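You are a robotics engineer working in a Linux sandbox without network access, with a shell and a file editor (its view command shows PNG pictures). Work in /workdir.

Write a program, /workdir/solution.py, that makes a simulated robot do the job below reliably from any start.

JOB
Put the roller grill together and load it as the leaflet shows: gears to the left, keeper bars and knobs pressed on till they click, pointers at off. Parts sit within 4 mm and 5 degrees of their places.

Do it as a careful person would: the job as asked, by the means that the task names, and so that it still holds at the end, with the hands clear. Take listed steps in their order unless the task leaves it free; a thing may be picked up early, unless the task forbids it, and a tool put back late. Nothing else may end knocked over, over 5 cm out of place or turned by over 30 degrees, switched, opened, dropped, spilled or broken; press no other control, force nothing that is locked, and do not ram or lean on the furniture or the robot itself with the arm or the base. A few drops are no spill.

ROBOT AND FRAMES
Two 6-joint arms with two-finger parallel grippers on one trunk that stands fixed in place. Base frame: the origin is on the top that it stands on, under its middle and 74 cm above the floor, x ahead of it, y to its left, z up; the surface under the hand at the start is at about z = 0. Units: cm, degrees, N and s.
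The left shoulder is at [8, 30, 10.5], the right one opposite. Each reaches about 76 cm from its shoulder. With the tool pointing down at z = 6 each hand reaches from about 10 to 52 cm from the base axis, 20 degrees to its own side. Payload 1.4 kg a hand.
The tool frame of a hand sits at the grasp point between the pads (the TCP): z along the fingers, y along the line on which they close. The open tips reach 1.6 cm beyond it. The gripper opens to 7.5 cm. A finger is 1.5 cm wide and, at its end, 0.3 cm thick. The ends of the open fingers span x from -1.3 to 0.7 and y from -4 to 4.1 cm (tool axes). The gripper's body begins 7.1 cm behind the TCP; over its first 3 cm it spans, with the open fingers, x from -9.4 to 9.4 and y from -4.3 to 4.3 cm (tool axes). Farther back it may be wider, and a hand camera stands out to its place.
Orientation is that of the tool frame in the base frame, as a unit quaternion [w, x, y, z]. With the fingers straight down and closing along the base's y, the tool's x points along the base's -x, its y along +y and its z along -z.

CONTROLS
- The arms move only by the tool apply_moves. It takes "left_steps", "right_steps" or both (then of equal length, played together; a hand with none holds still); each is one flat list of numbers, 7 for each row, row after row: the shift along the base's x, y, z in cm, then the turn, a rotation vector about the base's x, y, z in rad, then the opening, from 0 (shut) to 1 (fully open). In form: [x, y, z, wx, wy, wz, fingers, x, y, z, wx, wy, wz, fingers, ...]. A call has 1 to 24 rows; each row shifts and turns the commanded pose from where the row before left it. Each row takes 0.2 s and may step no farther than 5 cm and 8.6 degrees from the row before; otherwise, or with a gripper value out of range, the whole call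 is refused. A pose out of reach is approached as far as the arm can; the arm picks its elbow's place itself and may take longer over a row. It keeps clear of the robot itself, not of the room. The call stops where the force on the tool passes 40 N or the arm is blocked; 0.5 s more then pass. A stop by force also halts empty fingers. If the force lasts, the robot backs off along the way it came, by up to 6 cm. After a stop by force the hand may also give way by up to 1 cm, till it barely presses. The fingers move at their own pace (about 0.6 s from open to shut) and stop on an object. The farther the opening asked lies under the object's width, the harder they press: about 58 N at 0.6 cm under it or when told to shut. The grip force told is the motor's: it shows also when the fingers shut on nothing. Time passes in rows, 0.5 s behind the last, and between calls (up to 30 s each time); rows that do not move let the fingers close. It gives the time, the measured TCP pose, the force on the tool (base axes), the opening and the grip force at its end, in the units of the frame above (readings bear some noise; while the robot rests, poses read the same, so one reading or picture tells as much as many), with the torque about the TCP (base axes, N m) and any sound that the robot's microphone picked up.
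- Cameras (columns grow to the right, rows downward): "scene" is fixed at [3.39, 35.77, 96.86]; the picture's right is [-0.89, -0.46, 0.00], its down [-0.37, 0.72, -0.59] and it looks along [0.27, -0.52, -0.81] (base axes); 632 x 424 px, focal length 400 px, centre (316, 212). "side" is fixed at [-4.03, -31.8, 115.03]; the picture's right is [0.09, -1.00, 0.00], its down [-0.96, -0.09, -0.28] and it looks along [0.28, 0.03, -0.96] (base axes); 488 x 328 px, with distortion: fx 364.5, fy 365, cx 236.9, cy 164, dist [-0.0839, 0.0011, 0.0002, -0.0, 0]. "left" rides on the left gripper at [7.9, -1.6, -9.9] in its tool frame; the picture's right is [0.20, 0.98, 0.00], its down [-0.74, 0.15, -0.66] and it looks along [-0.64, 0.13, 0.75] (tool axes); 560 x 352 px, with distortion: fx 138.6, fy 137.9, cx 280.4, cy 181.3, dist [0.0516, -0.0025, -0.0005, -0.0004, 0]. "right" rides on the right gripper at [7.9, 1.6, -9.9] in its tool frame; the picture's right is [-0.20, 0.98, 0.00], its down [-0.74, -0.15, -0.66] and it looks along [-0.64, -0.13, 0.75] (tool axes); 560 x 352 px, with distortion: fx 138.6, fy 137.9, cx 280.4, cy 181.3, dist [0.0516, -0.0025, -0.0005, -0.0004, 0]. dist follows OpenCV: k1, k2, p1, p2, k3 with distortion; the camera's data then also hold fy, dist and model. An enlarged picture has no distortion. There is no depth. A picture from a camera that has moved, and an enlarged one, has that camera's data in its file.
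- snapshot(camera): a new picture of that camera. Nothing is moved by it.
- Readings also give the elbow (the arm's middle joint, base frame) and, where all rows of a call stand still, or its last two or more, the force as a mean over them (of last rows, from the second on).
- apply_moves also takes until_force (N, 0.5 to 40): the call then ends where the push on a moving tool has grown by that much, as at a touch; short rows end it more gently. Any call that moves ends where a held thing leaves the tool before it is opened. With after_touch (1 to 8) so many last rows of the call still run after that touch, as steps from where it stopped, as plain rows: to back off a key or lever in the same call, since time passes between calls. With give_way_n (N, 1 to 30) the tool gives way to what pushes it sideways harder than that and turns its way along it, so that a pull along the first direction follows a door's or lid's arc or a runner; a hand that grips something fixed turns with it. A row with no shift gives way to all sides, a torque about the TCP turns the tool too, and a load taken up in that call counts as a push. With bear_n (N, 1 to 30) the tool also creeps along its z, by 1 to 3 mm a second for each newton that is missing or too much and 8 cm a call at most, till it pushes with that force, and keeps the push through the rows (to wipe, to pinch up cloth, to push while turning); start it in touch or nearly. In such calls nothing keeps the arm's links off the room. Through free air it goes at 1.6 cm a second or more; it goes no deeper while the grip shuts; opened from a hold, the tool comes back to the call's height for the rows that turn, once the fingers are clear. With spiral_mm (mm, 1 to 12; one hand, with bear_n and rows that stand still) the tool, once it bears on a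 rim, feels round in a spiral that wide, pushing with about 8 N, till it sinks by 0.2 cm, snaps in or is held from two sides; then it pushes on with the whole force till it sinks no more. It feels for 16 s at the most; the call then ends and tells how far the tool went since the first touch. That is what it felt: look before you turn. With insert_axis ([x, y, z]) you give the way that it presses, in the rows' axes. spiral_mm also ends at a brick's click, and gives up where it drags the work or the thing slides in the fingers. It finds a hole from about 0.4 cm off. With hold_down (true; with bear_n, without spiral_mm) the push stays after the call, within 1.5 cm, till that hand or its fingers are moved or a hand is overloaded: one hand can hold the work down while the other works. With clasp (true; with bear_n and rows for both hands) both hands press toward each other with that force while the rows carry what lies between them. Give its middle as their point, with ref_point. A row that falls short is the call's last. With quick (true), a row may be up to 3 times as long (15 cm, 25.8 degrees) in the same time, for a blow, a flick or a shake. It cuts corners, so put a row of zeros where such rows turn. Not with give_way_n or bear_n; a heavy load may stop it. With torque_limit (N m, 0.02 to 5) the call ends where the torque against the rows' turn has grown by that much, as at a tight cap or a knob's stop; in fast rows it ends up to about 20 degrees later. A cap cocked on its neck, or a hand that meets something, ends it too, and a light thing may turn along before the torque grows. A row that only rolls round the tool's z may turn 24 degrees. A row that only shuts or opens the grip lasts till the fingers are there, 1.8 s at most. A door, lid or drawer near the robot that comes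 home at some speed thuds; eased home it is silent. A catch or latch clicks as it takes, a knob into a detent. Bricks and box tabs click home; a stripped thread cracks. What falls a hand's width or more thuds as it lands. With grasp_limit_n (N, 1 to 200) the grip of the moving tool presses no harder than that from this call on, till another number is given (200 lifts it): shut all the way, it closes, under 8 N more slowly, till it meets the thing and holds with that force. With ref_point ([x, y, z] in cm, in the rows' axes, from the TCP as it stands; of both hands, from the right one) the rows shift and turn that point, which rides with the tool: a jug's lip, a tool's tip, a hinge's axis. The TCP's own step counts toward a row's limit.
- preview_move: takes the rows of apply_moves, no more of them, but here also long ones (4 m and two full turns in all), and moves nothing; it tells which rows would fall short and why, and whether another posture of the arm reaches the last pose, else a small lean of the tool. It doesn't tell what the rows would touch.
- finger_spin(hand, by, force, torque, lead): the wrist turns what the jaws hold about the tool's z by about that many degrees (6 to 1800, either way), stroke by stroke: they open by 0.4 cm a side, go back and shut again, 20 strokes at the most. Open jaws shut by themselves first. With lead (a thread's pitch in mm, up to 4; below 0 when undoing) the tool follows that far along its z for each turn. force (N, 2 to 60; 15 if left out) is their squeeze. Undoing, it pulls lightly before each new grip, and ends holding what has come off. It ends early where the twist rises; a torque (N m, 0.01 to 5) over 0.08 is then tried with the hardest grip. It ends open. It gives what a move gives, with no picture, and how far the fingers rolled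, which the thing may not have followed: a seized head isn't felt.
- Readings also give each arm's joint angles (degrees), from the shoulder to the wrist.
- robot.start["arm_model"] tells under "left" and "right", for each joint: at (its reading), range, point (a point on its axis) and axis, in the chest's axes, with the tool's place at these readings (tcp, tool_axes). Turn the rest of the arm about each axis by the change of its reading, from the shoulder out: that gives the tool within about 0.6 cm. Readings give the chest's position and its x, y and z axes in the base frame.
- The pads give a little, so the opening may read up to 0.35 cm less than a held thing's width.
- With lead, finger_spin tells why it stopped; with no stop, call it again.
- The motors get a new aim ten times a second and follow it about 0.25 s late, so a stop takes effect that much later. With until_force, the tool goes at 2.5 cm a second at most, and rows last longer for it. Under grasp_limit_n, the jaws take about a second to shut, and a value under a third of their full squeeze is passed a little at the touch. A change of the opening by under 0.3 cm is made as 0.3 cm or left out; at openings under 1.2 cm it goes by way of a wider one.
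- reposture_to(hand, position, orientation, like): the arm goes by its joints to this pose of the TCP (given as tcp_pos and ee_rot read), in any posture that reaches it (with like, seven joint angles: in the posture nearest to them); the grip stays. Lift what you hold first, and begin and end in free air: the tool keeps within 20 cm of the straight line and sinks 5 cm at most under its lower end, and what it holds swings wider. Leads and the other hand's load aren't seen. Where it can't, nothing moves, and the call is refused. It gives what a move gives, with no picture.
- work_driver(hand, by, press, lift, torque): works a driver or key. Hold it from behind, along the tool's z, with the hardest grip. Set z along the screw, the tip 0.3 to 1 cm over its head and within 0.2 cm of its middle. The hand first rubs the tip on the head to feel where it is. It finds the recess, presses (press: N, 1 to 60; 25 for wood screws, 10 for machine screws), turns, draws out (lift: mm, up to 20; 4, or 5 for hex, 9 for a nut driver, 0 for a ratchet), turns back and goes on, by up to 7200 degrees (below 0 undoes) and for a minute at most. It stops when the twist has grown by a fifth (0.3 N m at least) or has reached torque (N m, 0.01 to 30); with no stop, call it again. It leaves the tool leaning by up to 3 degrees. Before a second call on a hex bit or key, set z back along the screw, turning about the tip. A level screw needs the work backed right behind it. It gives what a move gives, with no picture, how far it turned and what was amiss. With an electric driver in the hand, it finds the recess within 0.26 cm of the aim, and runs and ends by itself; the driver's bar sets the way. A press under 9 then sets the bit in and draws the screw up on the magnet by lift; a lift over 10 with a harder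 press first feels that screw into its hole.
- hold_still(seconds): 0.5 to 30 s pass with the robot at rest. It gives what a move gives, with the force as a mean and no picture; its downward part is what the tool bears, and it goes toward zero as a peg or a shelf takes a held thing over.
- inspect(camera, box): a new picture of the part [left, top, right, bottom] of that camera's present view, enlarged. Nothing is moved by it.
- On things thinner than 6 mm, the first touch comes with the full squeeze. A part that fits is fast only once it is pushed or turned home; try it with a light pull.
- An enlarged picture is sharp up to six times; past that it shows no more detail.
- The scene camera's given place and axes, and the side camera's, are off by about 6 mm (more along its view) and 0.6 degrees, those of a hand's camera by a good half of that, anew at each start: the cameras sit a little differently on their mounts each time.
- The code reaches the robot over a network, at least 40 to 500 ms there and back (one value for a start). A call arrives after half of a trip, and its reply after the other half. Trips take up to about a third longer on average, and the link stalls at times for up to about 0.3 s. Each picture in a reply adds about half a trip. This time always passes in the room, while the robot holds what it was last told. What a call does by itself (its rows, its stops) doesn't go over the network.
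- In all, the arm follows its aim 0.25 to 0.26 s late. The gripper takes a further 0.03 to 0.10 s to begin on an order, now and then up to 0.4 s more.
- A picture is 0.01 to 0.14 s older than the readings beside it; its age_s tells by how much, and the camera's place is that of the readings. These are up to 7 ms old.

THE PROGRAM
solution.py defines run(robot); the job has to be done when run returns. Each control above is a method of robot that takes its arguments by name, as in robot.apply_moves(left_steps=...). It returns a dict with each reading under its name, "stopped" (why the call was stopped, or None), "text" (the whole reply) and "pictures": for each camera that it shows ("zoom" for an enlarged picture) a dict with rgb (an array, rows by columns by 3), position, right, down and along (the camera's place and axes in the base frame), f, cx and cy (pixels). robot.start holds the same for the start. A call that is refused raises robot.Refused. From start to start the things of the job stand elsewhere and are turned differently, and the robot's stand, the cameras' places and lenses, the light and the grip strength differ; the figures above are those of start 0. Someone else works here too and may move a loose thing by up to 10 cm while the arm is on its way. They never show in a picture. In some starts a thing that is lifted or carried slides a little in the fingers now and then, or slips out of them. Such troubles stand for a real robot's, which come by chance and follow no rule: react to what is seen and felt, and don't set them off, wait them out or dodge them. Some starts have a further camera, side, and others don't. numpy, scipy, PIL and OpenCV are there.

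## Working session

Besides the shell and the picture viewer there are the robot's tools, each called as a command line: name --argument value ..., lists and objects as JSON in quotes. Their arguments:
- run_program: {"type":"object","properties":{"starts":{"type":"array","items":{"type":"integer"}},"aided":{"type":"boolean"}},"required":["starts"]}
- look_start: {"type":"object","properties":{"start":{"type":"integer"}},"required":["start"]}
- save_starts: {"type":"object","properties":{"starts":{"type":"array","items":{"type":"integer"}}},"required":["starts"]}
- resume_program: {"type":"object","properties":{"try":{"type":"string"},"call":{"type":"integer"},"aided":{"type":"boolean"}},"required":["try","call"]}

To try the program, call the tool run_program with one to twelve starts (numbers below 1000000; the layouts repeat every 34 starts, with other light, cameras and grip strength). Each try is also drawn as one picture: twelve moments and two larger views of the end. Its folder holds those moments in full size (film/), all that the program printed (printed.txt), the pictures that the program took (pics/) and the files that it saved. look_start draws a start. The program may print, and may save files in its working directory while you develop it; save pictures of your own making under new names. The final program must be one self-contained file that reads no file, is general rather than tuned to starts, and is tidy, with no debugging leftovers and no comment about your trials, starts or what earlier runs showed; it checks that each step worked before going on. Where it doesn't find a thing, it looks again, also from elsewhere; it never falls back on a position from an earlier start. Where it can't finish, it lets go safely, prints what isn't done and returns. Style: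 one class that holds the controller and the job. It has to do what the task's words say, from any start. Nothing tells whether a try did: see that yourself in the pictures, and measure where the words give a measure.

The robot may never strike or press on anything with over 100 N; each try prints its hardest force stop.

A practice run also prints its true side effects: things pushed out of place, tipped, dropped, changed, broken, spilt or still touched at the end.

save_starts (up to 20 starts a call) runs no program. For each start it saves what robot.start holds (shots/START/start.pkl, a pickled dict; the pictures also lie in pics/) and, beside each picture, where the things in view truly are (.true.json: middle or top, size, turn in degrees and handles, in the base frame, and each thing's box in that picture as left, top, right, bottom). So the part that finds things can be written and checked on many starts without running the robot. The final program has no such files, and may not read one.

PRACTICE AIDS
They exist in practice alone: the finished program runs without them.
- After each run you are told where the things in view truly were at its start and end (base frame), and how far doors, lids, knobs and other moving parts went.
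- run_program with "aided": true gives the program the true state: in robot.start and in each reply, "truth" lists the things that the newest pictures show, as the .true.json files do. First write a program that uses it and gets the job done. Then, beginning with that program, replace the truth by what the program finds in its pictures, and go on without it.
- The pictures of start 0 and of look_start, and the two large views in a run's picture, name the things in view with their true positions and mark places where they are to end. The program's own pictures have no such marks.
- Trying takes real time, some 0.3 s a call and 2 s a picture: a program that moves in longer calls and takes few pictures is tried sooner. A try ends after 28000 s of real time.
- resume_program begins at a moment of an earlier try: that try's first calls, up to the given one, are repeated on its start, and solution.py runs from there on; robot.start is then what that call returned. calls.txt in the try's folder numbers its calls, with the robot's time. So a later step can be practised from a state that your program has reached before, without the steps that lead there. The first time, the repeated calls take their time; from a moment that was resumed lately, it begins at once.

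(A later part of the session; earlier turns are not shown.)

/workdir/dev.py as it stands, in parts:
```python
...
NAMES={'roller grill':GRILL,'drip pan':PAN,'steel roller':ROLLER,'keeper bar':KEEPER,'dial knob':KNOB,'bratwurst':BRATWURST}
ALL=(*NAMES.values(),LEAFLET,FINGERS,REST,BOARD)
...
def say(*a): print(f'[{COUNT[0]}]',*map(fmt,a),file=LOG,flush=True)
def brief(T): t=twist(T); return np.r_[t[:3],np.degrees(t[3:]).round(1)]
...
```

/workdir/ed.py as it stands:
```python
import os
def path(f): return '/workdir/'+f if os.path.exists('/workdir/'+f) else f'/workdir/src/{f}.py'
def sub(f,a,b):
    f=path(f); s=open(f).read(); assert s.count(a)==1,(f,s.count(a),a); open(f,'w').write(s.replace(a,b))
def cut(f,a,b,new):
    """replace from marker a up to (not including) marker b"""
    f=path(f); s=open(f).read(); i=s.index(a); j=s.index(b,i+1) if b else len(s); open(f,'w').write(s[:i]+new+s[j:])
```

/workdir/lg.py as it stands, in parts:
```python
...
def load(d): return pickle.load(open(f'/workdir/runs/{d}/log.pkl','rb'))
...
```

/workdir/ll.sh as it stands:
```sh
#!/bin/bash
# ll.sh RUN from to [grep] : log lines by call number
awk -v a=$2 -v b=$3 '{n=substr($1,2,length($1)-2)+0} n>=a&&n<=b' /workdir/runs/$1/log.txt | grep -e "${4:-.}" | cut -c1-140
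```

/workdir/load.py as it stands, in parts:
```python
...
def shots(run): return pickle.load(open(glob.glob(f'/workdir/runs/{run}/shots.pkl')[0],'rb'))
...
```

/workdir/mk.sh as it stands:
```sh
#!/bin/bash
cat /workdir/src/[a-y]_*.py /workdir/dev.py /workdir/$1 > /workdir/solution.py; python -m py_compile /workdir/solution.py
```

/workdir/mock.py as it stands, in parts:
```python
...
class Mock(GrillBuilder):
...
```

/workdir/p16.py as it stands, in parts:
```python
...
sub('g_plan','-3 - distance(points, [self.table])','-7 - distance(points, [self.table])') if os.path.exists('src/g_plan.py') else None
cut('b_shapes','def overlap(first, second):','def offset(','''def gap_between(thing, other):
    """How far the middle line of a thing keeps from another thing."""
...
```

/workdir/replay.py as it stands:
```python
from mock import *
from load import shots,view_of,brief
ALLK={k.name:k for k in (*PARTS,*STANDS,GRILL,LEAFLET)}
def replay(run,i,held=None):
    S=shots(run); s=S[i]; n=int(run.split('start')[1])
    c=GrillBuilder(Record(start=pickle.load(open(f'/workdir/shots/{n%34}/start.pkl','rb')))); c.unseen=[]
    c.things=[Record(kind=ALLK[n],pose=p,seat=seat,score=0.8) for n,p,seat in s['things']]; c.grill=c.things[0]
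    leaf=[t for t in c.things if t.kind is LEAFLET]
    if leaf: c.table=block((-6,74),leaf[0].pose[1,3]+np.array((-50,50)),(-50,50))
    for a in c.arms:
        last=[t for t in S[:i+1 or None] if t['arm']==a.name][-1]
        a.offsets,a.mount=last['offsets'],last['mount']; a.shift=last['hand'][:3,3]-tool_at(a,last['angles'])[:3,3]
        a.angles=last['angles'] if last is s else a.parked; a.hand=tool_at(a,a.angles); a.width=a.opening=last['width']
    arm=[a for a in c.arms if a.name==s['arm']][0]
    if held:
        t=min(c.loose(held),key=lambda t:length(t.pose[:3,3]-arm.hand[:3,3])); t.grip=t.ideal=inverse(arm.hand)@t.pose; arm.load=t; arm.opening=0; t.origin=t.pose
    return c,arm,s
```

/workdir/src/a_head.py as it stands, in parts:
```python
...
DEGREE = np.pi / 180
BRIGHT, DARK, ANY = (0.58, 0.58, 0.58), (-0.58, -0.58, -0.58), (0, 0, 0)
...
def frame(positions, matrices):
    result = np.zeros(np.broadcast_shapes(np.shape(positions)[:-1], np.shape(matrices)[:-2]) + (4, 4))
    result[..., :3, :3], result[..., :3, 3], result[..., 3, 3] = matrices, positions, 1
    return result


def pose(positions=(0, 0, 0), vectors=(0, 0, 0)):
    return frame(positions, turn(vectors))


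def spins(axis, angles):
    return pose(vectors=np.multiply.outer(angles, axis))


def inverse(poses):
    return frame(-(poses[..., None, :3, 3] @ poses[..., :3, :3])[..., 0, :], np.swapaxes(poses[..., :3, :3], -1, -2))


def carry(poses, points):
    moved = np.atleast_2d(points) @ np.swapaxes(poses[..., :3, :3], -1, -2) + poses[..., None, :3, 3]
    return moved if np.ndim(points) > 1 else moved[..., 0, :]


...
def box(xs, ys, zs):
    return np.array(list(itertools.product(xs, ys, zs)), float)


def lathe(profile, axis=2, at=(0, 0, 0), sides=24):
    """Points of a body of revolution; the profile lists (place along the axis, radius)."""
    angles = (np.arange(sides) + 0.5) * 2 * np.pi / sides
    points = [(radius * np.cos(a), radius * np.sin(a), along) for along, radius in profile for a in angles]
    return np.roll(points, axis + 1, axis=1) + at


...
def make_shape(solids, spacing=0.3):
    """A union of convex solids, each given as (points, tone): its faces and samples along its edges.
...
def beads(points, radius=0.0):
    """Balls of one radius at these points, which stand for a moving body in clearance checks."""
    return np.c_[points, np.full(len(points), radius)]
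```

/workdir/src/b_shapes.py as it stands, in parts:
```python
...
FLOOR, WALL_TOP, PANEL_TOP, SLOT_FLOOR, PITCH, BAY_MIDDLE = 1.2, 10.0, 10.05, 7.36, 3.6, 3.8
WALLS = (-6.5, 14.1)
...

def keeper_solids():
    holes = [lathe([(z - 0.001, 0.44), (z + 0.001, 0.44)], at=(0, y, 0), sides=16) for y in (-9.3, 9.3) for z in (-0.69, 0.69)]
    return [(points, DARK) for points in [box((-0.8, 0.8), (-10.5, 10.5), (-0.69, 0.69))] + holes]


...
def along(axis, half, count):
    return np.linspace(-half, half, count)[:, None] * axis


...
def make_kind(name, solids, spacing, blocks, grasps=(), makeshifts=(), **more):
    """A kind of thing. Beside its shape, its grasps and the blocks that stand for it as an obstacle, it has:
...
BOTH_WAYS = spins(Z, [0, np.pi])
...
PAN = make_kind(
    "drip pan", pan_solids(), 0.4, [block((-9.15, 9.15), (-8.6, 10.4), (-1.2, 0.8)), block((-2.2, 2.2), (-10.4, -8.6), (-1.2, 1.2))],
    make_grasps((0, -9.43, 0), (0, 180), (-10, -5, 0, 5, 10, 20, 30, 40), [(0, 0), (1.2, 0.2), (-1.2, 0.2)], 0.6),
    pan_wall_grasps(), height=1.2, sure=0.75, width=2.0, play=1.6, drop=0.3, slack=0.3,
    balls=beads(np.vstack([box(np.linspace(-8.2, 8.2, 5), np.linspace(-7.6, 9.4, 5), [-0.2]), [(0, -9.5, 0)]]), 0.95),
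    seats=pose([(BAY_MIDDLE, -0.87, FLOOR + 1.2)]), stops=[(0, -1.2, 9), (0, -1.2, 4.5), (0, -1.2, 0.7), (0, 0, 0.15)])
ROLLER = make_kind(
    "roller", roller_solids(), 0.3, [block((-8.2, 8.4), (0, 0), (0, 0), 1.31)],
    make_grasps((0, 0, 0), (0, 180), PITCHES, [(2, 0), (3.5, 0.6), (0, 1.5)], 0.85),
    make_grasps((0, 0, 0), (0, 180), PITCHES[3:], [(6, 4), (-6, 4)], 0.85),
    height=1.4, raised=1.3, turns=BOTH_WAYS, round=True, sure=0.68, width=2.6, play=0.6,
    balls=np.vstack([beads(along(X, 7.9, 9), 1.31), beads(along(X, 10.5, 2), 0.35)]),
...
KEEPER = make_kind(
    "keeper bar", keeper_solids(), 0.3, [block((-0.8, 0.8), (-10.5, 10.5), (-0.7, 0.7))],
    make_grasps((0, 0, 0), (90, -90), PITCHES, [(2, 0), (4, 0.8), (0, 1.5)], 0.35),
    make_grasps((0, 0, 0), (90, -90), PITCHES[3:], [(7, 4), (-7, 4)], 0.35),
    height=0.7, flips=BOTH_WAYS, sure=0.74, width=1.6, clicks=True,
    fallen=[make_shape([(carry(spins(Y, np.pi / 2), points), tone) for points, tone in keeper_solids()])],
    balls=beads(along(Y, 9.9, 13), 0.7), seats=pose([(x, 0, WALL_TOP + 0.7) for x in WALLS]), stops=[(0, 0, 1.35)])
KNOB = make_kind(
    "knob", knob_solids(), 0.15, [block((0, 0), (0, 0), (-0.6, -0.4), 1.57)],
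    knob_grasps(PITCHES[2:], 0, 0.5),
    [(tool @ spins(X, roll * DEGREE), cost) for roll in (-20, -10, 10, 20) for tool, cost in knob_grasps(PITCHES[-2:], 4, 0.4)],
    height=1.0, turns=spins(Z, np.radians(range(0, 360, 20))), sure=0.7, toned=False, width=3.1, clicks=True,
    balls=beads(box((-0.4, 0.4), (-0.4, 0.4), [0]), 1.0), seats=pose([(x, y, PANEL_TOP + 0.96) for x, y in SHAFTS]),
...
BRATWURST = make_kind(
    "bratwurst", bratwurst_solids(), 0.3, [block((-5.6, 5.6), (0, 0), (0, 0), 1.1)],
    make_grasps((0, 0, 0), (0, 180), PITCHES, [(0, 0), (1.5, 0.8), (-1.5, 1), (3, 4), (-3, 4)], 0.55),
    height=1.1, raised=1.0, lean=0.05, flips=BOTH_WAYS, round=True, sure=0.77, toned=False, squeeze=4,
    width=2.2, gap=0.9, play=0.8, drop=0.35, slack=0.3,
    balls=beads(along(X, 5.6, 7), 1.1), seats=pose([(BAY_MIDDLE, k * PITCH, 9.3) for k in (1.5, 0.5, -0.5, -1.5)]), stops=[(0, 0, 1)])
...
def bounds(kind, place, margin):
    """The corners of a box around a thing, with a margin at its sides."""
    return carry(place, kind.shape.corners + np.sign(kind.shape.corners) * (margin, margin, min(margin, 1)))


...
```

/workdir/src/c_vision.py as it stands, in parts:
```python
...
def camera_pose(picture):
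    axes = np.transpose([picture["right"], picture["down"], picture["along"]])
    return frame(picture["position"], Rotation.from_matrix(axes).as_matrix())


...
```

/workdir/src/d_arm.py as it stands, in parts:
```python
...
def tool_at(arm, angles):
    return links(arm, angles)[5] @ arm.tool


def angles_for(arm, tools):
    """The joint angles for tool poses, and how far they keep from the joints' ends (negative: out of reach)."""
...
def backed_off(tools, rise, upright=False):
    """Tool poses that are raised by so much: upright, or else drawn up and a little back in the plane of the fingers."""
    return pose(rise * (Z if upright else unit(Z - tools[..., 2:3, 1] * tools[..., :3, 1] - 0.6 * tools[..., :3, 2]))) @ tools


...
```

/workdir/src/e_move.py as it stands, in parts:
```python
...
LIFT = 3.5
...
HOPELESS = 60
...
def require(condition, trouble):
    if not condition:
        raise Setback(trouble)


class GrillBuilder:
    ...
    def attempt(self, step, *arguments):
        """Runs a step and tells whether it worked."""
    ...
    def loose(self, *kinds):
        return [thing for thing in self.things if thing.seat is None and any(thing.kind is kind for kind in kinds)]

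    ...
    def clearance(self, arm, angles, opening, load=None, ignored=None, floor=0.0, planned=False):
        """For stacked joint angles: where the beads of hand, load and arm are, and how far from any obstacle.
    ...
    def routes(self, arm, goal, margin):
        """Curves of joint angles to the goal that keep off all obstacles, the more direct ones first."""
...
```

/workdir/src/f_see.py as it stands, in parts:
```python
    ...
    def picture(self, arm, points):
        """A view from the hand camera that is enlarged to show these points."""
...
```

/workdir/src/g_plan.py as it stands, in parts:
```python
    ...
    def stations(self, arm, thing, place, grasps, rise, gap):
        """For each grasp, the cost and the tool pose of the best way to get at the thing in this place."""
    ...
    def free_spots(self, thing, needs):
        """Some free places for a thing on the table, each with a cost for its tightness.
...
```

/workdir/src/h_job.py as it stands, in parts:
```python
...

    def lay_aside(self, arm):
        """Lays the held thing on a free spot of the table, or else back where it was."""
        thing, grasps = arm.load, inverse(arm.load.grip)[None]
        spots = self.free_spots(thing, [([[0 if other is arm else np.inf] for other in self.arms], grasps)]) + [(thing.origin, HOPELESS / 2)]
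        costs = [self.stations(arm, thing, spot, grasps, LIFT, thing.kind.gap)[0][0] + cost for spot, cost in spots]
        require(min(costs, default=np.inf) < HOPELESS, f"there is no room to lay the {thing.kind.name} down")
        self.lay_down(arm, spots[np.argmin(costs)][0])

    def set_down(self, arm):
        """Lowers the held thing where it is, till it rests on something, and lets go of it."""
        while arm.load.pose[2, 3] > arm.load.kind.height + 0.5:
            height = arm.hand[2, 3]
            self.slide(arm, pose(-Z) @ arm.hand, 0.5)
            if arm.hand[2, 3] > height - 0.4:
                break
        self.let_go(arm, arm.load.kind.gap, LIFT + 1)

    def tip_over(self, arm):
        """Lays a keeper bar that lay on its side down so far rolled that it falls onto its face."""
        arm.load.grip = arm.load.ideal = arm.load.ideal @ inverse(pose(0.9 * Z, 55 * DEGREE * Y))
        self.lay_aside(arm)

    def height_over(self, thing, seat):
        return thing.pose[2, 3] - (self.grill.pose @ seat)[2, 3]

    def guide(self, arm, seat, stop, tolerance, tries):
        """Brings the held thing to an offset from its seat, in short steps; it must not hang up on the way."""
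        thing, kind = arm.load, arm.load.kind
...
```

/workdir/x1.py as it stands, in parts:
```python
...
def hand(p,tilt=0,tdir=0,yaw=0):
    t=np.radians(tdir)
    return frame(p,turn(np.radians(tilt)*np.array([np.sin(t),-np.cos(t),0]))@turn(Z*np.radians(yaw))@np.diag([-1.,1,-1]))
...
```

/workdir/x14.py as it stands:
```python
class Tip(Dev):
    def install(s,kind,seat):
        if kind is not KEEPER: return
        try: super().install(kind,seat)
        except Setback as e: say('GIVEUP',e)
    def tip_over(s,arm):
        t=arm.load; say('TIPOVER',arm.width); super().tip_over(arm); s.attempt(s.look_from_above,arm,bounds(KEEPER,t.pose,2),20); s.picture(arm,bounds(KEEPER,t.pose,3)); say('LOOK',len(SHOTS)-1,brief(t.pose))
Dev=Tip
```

resume_program --try "runs/045_start367" --call 190

```text
start 367: the program crashed; ended at 444 s after 0 calls; force stops 1, the hardest at 40 N; side effects: none; picture: runs/046_start367/film.png
truly, at the start (base frame, cm): roller grill middle [38.6, -5.0, 5.6], turned -84.0 degrees; drip pan middle [30.5, -32.5, 1.2], turned -86.0 degrees; steel roller middle [22.0, 18.8, 1.4], turned 92.0 degrees; steel roller middle [31.7, 25.0, 2.7], turned -90.0 degrees; steel roller middle [36.5, 25.0, 2.7], turned -90.0 degrees; steel roller middle [41.3, 25.0, 2.7], turned -90.0 degrees; steel roller middle [46.1, 25.0, 2.7], turned -90.0 degrees; bratwurst middle [61.3, -51.6, 1.1], turned 12.0 degrees; bratwurst middle [59.5, -32.7, 2.1], turned -12.0 degrees; bratwurst middle [58.6, -37.0, 2.1], turned -12.0 degrees; bratwurst middle [57.7, -41.3, 2.1], turned -12.0 degrees; keeper bar middle [27.0, -48.2, 0.7], turned -85.0 degrees; dial knob middle [51.9, 28.5, 1.0], turned -171.0 degrees; keeper bar middle [35.7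, -57.5, 0.7], turned 77.0 degrees; dial knob middle [55.2, 36.3, 1.0], turned 115.0 degrees; roller rest middle [36.5, 25.0, 1.4], turned -90.0 degrees
truly, at the end (base frame, cm): roller grill middle [38.8, -5.0, 5.6], turned -84.0 degrees; drip pan middle [30.5, -32.5, 1.2], turned -86.0 degrees; steel roller middle [22.0, 18.8, 1.4], turned 92.0 degrees; steel roller middle [31.7, 25.0, 2.7], turned -90.0 degrees; steel roller middle [36.5, 25.0, 2.7], turned -90.0 degrees; steel roller middle [41.3, 25.0, 2.7], turned -90.0 degrees; steel roller middle [46.1, 25.0, 2.7], turned -90.0 degrees; bratwurst middle [61.3, -51.6, 1.1], turned 12.0 degrees; bratwurst middle [59.5, -32.7, 2.1], turned -12.0 degrees; bratwurst middle [58.6, -37.0, 2.1], turned -12.0 degrees; bratwurst middle [57.7, -41.3, 2.1], turned -12.0 degrees; keeper bar middle [18.3, -24.3, 0.8], turned -43.0 degrees; dial knob middle [51.9, 28.5, 1.0], turned -171.0 degrees; keeper bar middle [35.7, -57.5, 0.7], turned 77.0 degrees; dial knob middle [55.2, 36.3, 1.0], turned 115.0 degrees; roller rest middle [36.5, 25.0, 1.4], turned -90.0 degrees
Traceback (most recent call last):
  File "solution.py", line 1783, in run
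    c=Dev(Tap(robot))
  File "solution.py", line 745, in __init__
    self.arms = [make_arm(robot.start, name) for name in ("left", "right")]
                 ~~~~~~~~^^^^^^^^^^^^^^^^^^^
  File "solution.py", line 633, in make_arm
    arm.mount = arm.given_mount = inverse(tool) @ camera_pose(start["pictures"][name])
                                                              ~~~~~~~~~~~~~~~~~^^^^^^
KeyError: 'left'
```

save_starts --starts '[367]'

```text
shots/367: start.pkl, pics/000_scene.true.json, pics/000_right.true.json, pics/000_left.true.json, pics/000_side.true.json
```

```bash
cd /workdir && grep -ln "start.pkl" x*.py; cat > xr.py <<'EOF'
_run=run
def run(robot):
    s=dict(robot.start); p={}
    for n in('left','right'):
        r=robot.snapshot(camera=n); p[n]=r['pictures'][n]
    say('model',s['arm_model']['left']['at'],s['left_joint angles'],s['arm_model']['left']['tcp'],s['left_tcp_pos'])
    s['pictures']=p
    for n in('left','right'):
        m=s['arm_model'][n]; chest=frame(s["chest position"], np.transpose(s["chest axes"]))
        tool=chest@frame(m["tcp"], Rotation.from_matrix(np.transpose(m["tool_axes"])).as_matrix())
        now=frame(s[n+'_tcp_pos'],Rotation.from_quat(s[n+'_ee_rot'],scalar_first=True).as_matrix())
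        cam=tool@inverse(now)@camera_pose(p[n])
        p[n]={**p[n],'position':cam[:3,3],'right':cam[:3,0],'down':cam[:3,1],'along':cam[:3,2]}
    robot.start=s
    _run(robot)
EOF
cat x14.py xr.py > xt.py; ./mk.sh xt.py
```

```text
(no output)
```

resume_program --try "runs/045_start367" --call 190

```text
start 367: the program ran to its end; ended at 875 s after 180 calls; force stops 0; side effects: none; picture: runs/048_start367/film.png
truly, at the start (base frame, cm): roller grill middle [38.6, -5.0, 5.6], turned -84.0 degrees; drip pan middle [30.5, -32.5, 1.2], turned -86.0 degrees; steel roller middle [22.0, 18.8, 1.4], turned 92.0 degrees; steel roller middle [31.7, 25.0, 2.7], turned -90.0 degrees; steel roller middle [36.5, 25.0, 2.7], turned -90.0 degrees; steel roller middle [41.3, 25.0, 2.7], turned -90.0 degrees; steel roller middle [46.1, 25.0, 2.7], turned -90.0 degrees; bratwurst middle [61.3, -51.6, 1.1], turned 12.0 degrees; bratwurst middle [59.5, -32.7, 2.1], turned -12.0 degrees; bratwurst middle [58.6, -37.0, 2.1], turned -12.0 degrees; bratwurst middle [57.7, -41.3, 2.1], turned -12.0 degrees; keeper bar middle [27.0, -48.2, 0.7], turned -85.0 degrees; dial knob middle [51.9, 28.5, 1.0], turned -171.0 degrees; keeper bar middle [35.7, -57.5, 0.7], turned 77.0 degrees; dial knob middle [55.2, 36.3, 1.0], turned 115.0 degrees; roller rest middle [36.5, 25.0, 1.4], turned -90.0 degrees
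truly, at the end (base frame, cm): roller grill middle [38.8, -5.0, 5.6], turned -84.0 degrees; drip pan middle [30.5, -32.5, 1.2], turned -86.0 degrees; steel roller middle [22.0, 18.8, 1.4], turned 92.0 degrees; steel roller middle [31.7, 25.0, 2.7], turned -90.0 degrees; steel roller middle [36.5, 25.0, 2.7], turned -90.0 degrees; steel roller middle [41.3, 25.0, 2.7], turned -90.0 degrees; steel roller middle [46.1, 25.0, 2.7], turned -90.0 degrees; bratwurst middle [61.3, -51.6, 1.1], turned 12.0 degrees; bratwurst middle [59.5, -32.7, 2.1], turned -12.0 degrees; bratwurst middle [58.6, -37.0, 2.1], turned -12.0 degrees; bratwurst middle [57.7, -41.3, 2.1], turned -12.0 degrees; keeper bar middle [18.6, -24.5, 0.8], turned -43.0 degrees; dial knob middle [51.9, 28.5, 1.0], turned -171.0 degrees; keeper bar middle [38.2, 1.5, 10.7], turned 96.0 degrees; dial knob middle [55.2, 36.3, 1.0], turned 115.0 degrees; roller rest middle [36.5, 25.0, 1.4], turned -90.0 degrees
```

```bash
cd /workdir && grep -h "model\|SETBACK\|STOP\|GIVEUP\|astray v\|NOTALL\|pop\|TIP\|DROP\|LOOK\|TEXT\|CHECK\|PLAN\|fingers 0" runs/048_start367/log.txt | cut -c1-190 | head -30
```

```text
[0] model [0.64, 24.81, 0.0, 76.18, 78.66, 89.09, 0.97] [68.7, 5.9, 0.0, 112.8, 39.7, 84.2, 113.1] [40.01, 29.28, 1.13] [14.99, -8.72, 9.01]
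[102] PLAN keeper bar right 1.02 [36.4 -57.4 0.6 77]
[113]   fingers 0.00 -> 1.50 53.40
[141] TEXT heard: snap
[146] CHECK keeper bar [-0.02 0.02 0 0.3 0 0.2]
[146] PLAN keeper bar left 8.05 [18.8 -24.3 0.8 137] relay [17 -4.5 0.7 -163]
[165]   fingers 0.00 -> 1.32 53.60
[166] TIPOVER 1.32
[166] SETBACK in bring : there is no free way for the left arm @ fetch tip_over tip_over lay_aside lay_down hover travel
[167] SETBACK in recover : there is no free way for the left arm @ lay_aside lay_down hover travel
[167] GIVEUP there is no free way for the left arm
[167] SETBACK in lay_aside : there is no free way for the left arm @ lay_down hover travel
```

```bash
cd /workdir && ./ll.sh 048_start367 146 180 | cut -c1-150; cat > t71.py <<'EOF'
from replay import *
S=shots('048_start367'); i=len(S)-1
c,arm,s=replay('048_start367',i)
t=c.loose(KEEPER)[0]; print(brief(t.pose),brief(arm.hand))
tool=backed_off(arm.hand,-3.5); t.grip=t.ideal=inverse(tool)@t.pose; t.origin=t.pose
arm.load=t; arm.opening=0; c.jump=Mock.jump; q=angles_for(arm,pose(3.5*Z)@tool)[0]; arm.angles=q; arm.hand=tool_at(arm,q); t.pose=arm.hand@t.grip
t.grip=t.ideal=t.ideal@inverse(pose(0.9*Z,55*DEGREE*Y))
grasps=inverse(t.grip)[None]
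spots=c.free_spots(t,[([[0 if o is arm else np.inf] for o in c.arms],grasps)])
costs=[c.stations(arm,t,spot,grasps,LIFT,1.5)[0][0]+cost for spot,cost in spots]
for k in np.argsort(costs)[:6]:
    spot=spots[k][0]; tool=c.stations(arm,t,spot,grasps,LIFT,1.5)[1][0]
    angles,spare=angles_for(arm,pose(np.outer((4,0,1),Z))@pose(LIFT*Z)@tool)
    gaps=c.clearance(arm,angles,0,t)[1].min(1)
    print(round(costs[k],1),brief(spot)[[0,1,5]],np.degrees(angles[0]),np.degrees(spare),gaps,[len(list(itertools.islice(c.routes(arm,angles[0],m),3))) for m in(3,1.2)])
print(np.degrees(arm.angles),c.clearance(arm,arm.angles[None],0,t)[1].min())
EOF
python t71.py
```

```text
[146]  v33 grill 0.78/0.66 [-0.15 -0.03 -0 0.2 0.1 0]
[146]  v33 keeper 0.81/0.66 [-0.02 0.02 0 0.3 0 0.2]
[146] CHECK keeper bar [-0.02 0.02 0 0.3 0 0.2]
[146] PLAN keeper bar left 8.05 [18.8 -24.3 0.8 137] relay [17 -4.5 0.7 -163]
[155]  v34 first [0.84, 0.67, 0.74, 0.72, 0.81, 0.74] [0.11 0.04 0.44 0 0 -0.9]
[156]   steer 1/0.4 [0.03 0.08 -0.31 -0.2 -0.3 0.2] z 6.18 F [-2 4 -2] lag [0.4 1.8 -0.7 1.5 -0.7 0.6]
[157]  v35 keeper 0.65/1.00 [-0.6 -0.27 0.01 -0.3 0.4 1.4]
[157]  v35 keeper 0.71/1.00 [-0.6 -0.23 0.22 0.7 0.5 0.9]
[157]  v35 keeper 0.65/1.00 [0 0.42 -0.26 2.9 -5.7 -1.1]
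[157]  v35 keeper 0.72/1.00 [-0.05 0.32 0.04 -0.2 6.2 -0.2]
[157]  v35 keeper 0.60/1.00 [0.08 -0.24 -0.1 -0.4 0.4 0.6]
[157]  v35 keeper 0.70/1.00 [0.04 -0.32 -0.05 0.6 0.4 0.1]
[160]   steer 3/0.2 [0.09 -0.06 0.01 0.8 -0.6 -0.4] z 4.38 F [1 -2 -0] lag [0.3 -1.9 -0.7 1.3 -0.8 -0.6]
[161]   steer 1/0.3 [-0.39 0.22 -0.54 0.8 -1.5 0.3] z 3.98 F [-0 1 1] lag [0.3 2.1 -0.7 -0.8 -0.9 0.9] q [-67 59 -53 70 -31 61]
[164]   steer 3/0.15 [-0.06 0.09 0.01 -0.3 -0.2 0.2] z 2.75 F [2 -4 1] lag [-0.6 -2 0.2 -1 1.3 -1]
[165]   fingers 0.00 -> 1.32 53.60
[166] TIPOVER 1.32
[166] SETBACK in bring : there is no free way for the left arm @ fetch tip_over tip_over lay_aside lay_down hover travel
[167] SETBACK in recover : there is no free way for the left arm @ lay_aside lay_down hover travel
[167] GIVEUP there is no free way for the left arm
[167] SETBACK in lay_aside : there is no free way for the left arm @ lay_down hover travel
[173]   fingers 3.10 -> 3.12 0.00
[178] END 875.10 cpu 62.83
[ 18.72 -24.25   1.21   0.     0.   136.41] [ 22.46 -20.44   6.18 148.62  63.47 -42.88]
13.2 [ 11.   -10.2  116.41] [-72.22 -13.32  58.36 -12.86 -25.1   84.68] [26.77 21.39 22.59] [0.8  0.66 0.7 ] [0, 3]
53.9 [ 17.     5.8  176.41] [-102.67  -42.19   68.12   23.15   50.33   28.13] [17.01  8.97 10.9 ] [-0.74 -0.58 -0.58] [1, 3]
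55.7 [ 16.73 -24.25 156.41] [-88.24  19.95  22.94 -11.15  23.49  55.89] [40.4  42.25 41.85] [-0.57 -0.61 -0.6 ] [3, 3]
166.6 [ 14.   -10.2  116.41] [-65.61 -10.54  55.74 -11.1  -30.64  88.77] [29.39 24.17 25.34] [-1.7  -2.28 -2.28] [3, 3]
169.7 [ 14.    -6.2  136.41] [-77.68 -26.02  66.9  -11.99  -3.07  71.42] [18.23 11.88 13.33] [1.75 0.57 0.69] [1, 3]
191.1 [ 47.   -34.2  156.41] [-57.43  71.69 -66.88  24.08  -3.29  71.54] [-4.5   1.95  0.92] [-0.32 -0.93 -0.6 ] [3, 3]
[-67.49  58.03 -55.87  73.3  -29.16  62.46] -2.0943376573880483
```

```bash
cd /workdir && cat > p22.py <<'EOF'
from ed import *
sub('b_shapes','''def keeper_solids():
    holes = [lathe([(z - 0.001, 0.44), (z + 0.001, 0.44)], at=(0, y, 0), sides=16) for y in (-9.3, 9.3) for z in (-0.69, 0.69)]
    return [(points, DARK) for points in [box((-0.8, 0.8), (-10.5, 10.5), (-0.69, 0.69))] + holes]
''','''def keeper_solids(roll=0.0):
    holes = [lathe([(z - 0.001, 0.44), (z + 0.001, 0.44)], at=(0, y, 0), sides=16) for y in (-9.3, 9.3) for z in (-0.69, 0.69)]
    return [(carry(spins(Y, roll), points), DARK) for points in [box((-0.8, 0.8), (-10.5, 10.5), (-0.69, 0.69))] + holes]
''')
sub('b_shapes','''    height=0.7, flips=BOTH_WAYS, sure=0.74, width=1.6, clicks=True,
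    fallen=[make_shape([(carry(spins(Y, np.pi / 2), points), tone) for points, tone in keeper_solids()])],
    balls=beads(along(Y, 9.9, 13), 0.7), seats=pose([(x, 0, WALL_TOP + 0.7) for x in WALLS]), stops=[(0, 0, 1.35)])
''','''    height=0.7, flips=BOTH_WAYS, sure=0.74, width=1.6, clicks=True, fallen=[make_shape(keeper_solids(np.pi / 2))],
    balls=beads(along(Y, 9.9, 13), 0.7), seats=pose([(x, 0, WALL_TOP + 0.7) for x in WALLS]), stops=[(0, 0, 1.35)])
TIPPING = 52 * DEGREE
KEEPER_ON_EDGE = make_kind(
    KEEPER.name, keeper_solids(np.pi / 2 - TIPPING), 0.3, KEEPER.blocks, height=1.05, width=1.38, gap=0.4, drop=-0.5, balls=KEEPER.balls)
''')
cut('h_job','''    def lay_aside(self, arm):''','''    def set_down(self, arm):''','''    def lay_aside(self, arm):
        """Lays the held thing on a free spot of the table, or else back where it was."""
        thing, grasps = arm.load, inverse(arm.load.grip)[None]
        spots = self.free_spots(thing, [([[0 if other is arm else np.inf] for other in self.arms], grasps)]) + [(thing.origin, HOPELESS / 2)]
        costs = [self.stations(arm, thing, spot, grasps, LIFT, thing.kind.gap)[0][0] + cost for spot, cost in spots]
        for index in np.argsort(costs)[:5]:
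            if arm.load and costs[index] < HOPELESS:
                self.attempt(self.lay_down, arm, spots[index][0])
        require(not arm.load, f"there is no room to lay the {thing.kind.name} down")

''')
cut('h_job','''    def tip_over(self, arm):''','''    def height_over''','''    def tip_over(self, arm):
        """Stands a keeper bar that lay on its side on its edge, so far rolled that it falls onto its face."""
        thing, grip = arm.load, arm.load.ideal
        thing.kind, thing.grip, thing.ideal = KEEPER_ON_EDGE, *[grip @ spins(Y, TIPPING)] * 2
        try:
            self.lay_aside(arm)
        finally:
            thing.kind, thing.grip, thing.ideal = KEEPER, grip, grip

''')
EOF
python p22.py && cat > x14.py <<'EOF'
NAMES['on edge']=KEEPER_ON_EDGE; ALL=(*ALL,KEEPER_ON_EDGE)
class Tip(Dev):
    def install(s,kind,seat):
        if kind in(KNOB,BRATWURST): return
        try: super().install(kind,seat)
        except Setback as e: say('GIVEUP',e)
    def tip_over(s,arm):
        t=arm.load; say('TIPOVER',arm.width); super().tip_over(arm); s.attempt(s.look_from_above,arm,bounds(KEEPER,t.pose,2),20); s.picture(arm,bounds(KEEPER,t.pose,3)); say('LOOK',len(SHOTS)-1,brief(t.pose))
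Dev=Tip
EOF
sed -i 's/if kind in(KNOB,BRATWURST)/if kind is KNOB or kind is BRATWURST/' x14.py
cat > t71.py <<'EOF'
from replay import *
S=shots('048_start367'); i=len(S)-1
c,arm,s=replay('048_start367',i)
c.things=[t for t in c.things if t.kind is not PAN and t.kind is not ROLLER]
t=c.loose(KEEPER)[0]
tool=backed_off(arm.hand,-3.5); t.grip=t.ideal=inverse(tool)@t.pose; t.origin=t.pose
arm.load=t; arm.opening=0; q=angles_for(arm,pose(3.5*Z)@tool)[0]; arm.angles=q; arm.hand=tool_at(arm,q); t.pose=arm.hand@t.grip
ideal=t.ideal; t.kind=KEEPER_ON_EDGE
for ideal in [ideal,inverse(KEEPER.grasps[9]),inverse(KEEPER.grasps[21])]:
 print(brief(inverse(ideal)))
 for sign in (1,-1):
  t.grip=t.ideal=ideal@spins(Y,sign*TIPPING)
  grasps=inverse(t.grip)[None]
  spots=c.free_spots(t,[([[0 if o is arm else np.inf] for o in c.arms],grasps)])
  costs=[c.stations(arm,t,spot,grasps,LIFT,t.kind.gap)[0][0]+cost for spot,cost in spots]
  print(sign,[(round(float(costs[k])),brief(spots[k][0])[[0,1,5]].round().astype(int).tolist()) for k in np.argsort(costs)[:5]])
EOF
python t71.py
```

```text
[  -0.09   -4.61    1.54 -108.91  109.21   31.82]
1 [(10, [21, -20, -164]), (11, [17, -22, -164]), (11, [35, 42, -84]), (11, [19, -22, -164]), (12, [20, -18, -164])]
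-1 [(11, [20, -18, 156]), (11, [19, -26, 156]), (15, [25, -28, 156]), (45, [23, 2, -164]), (50, [21, -20, 176])]
[  -0.     -2.03    1.15 -127.28  127.28    0.  ]
1 [(11, [17, -14, -144]), (14, [29, -34, -44]), (16, [14, -6, -164]), (29, [23, 10, -64]), (51, [29, -34, -64])]
-1 [(14, [23, 10, -164]), (46, [26, -34, 96]), (48, [32, -30, 116]), (55, [21, -28, 116]), (77, [32, 38, -104])]
[  -0.     -2.42    1.29 -109.16  109.16   31.3 ]
1 [(11, [20, -18, -164]), (13, [32, -34, -64]), (14, [19, -20, -164]), (15, [17, -14, -144]), (25, [32, -34, -84])]
-1 [(14, [20, -18, 156]), (71, [25, -30, 136]), (87, [20, -14, 176]), (110, [23, -30, 156]), (140, [21, -18, -164])]
```

```bash
cd /workdir && cat x14.py xr.py > xt.py; ./mk.sh xt.py
```

```text
(no output)
```

resume_program --try "runs/045_start367" --call 190

```text
start 367: the program ran to its end; ended at 1612 s after 605 calls; force stops 0; side effects: none; picture: runs/049_start367/film.png
truly, at the start (base frame, cm): roller grill middle [38.6, -5.0, 5.6], turned -84.0 degrees; drip pan middle [30.5, -32.5, 1.2], turned -86.0 degrees; steel roller middle [22.0, 18.8, 1.4], turned 92.0 degrees; steel roller middle [31.7, 25.0, 2.7], turned -90.0 degrees; steel roller middle [36.5, 25.0, 2.7], turned -90.0 degrees; steel roller middle [41.3, 25.0, 2.7], turned -90.0 degrees; steel roller middle [46.1, 25.0, 2.7], turned -90.0 degrees; bratwurst middle [61.3, -51.6, 1.1], turned 12.0 degrees; bratwurst middle [59.5, -32.7, 2.1], turned -12.0 degrees; bratwurst middle [58.6, -37.0, 2.1], turned -12.0 degrees; bratwurst middle [57.7, -41.3, 2.1], turned -12.0 degrees; keeper bar middle [27.0, -48.2, 0.7], turned -85.0 degrees; dial knob middle [51.9, 28.5, 1.0], turned -171.0 degrees; keeper bar middle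 [35.7, -57.5, 0.7], turned 77.0 degrees; dial knob middle [55.2, 36.3, 1.0], turned 115.0 degrees; roller rest middle [36.5, 25.0, 1.4], turned -90.0 degrees
truly, at the end (base frame, cm): roller grill middle [38.8, -5.0, 5.6], turned -84.0 degrees; drip pan middle [38.5, -8.7, 2.4], turned -84.0 degrees; steel roller middle [32.0, -9.5, 7.8], turned -84.0 degrees; steel roller middle [46.4, -8.0, 7.8], turned -84.0 degrees; steel roller middle [42.8, -8.5, 7.8], turned -84.0 degrees; steel roller middle [39.2, -8.8, 7.8], turned -84.0 degrees; steel roller middle [35.7, -9.3, 7.8], turned -84.0 degrees; bratwurst middle [61.3, -51.6, 1.1], turned 12.0 degrees; bratwurst middle [59.5, -32.7, 2.1], turned -12.0 degrees; bratwurst middle [58.6, -37.0, 2.1], turned -12.0 degrees; bratwurst middle [57.7, -41.3, 2.1], turned -12.0 degrees; keeper bar middle [40.2, -19.0, 10.7], turned -84.0 degrees; dial knob middle [51.9, 28.5, 1.0], turned -171.0 degrees; keeper bar middle [38.2, 1.5, 10.7], turned 96.0 degrees; dial knob middle [55.2, 36.3, 1.0], turned 115.0 degrees; roller rest middle [36.5, 25.0, 1.4], turned -90.0 degrees
```

```bash
cd /workdir && grep -h "SETBACK\|STOP\|GIVEUP\|astray v\|NOTALL\|pop\|TIP\|DROP\|LOOK\|TEXT\|CHECK k\|PLAN k\|fingers 0.00 -> 1.[2-5]" runs/049_start367/log.txt | cut -c1-190 | tail -24
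```

```text
[458] PLAN keeper bar right 1.02 [36.7 -57.5 0.5 77]
[469]   fingers 0.00 -> 1.50 53.30
[491] TEXT heard: snap
[496] CHECK keeper bar [0.04 -0.01 -0 0.1 0.1 -0.2]
[496] PLAN keeper bar right 14.59 [19.2 -24.4 0.9 136] relay [32 -32.7 0.7 96]
[500] PLAN keeper bar left 21.65 [18.7 -24.5 1 136] relay [17 15.3 0.7 176]
[518]   fingers 0.00 -> 1.35 53.70
[519] TIPOVER 1.35
[533] LOOK 105 [32.24 -36.94 1.48 -0 -0 -102.6]
[533] PLAN keeper bar right 0.46 [32.2 -36.9 1.5 -103]
[541] PLAN keeper bar right 0.46 [31.6 -38 0.7 -102]
[551]   fingers 0.00 -> 1.35 54.30
[552] TIPOVER 1.35
[562] LOOK 110 [31.3 -42.01 0.94 -0 -0 -102.7]
[562] PLAN keeper bar right 0.77 [31.3 -42 0.9 -103]
[566] PLAN keeper bar right 0.89 [31.5 -41.4 0.7 -101]
[576]   fingers 0.00 -> 1.50 54.10
[596] TEXT heard: snap
[601] CHECK keeper bar [-0.1 -0.14 0.09 -0.6 0.6 -0.3]
```

```bash
cd /workdir; ./mk.sh x0.py; cp -r src old/src_1530
```

```text
(no output)
```

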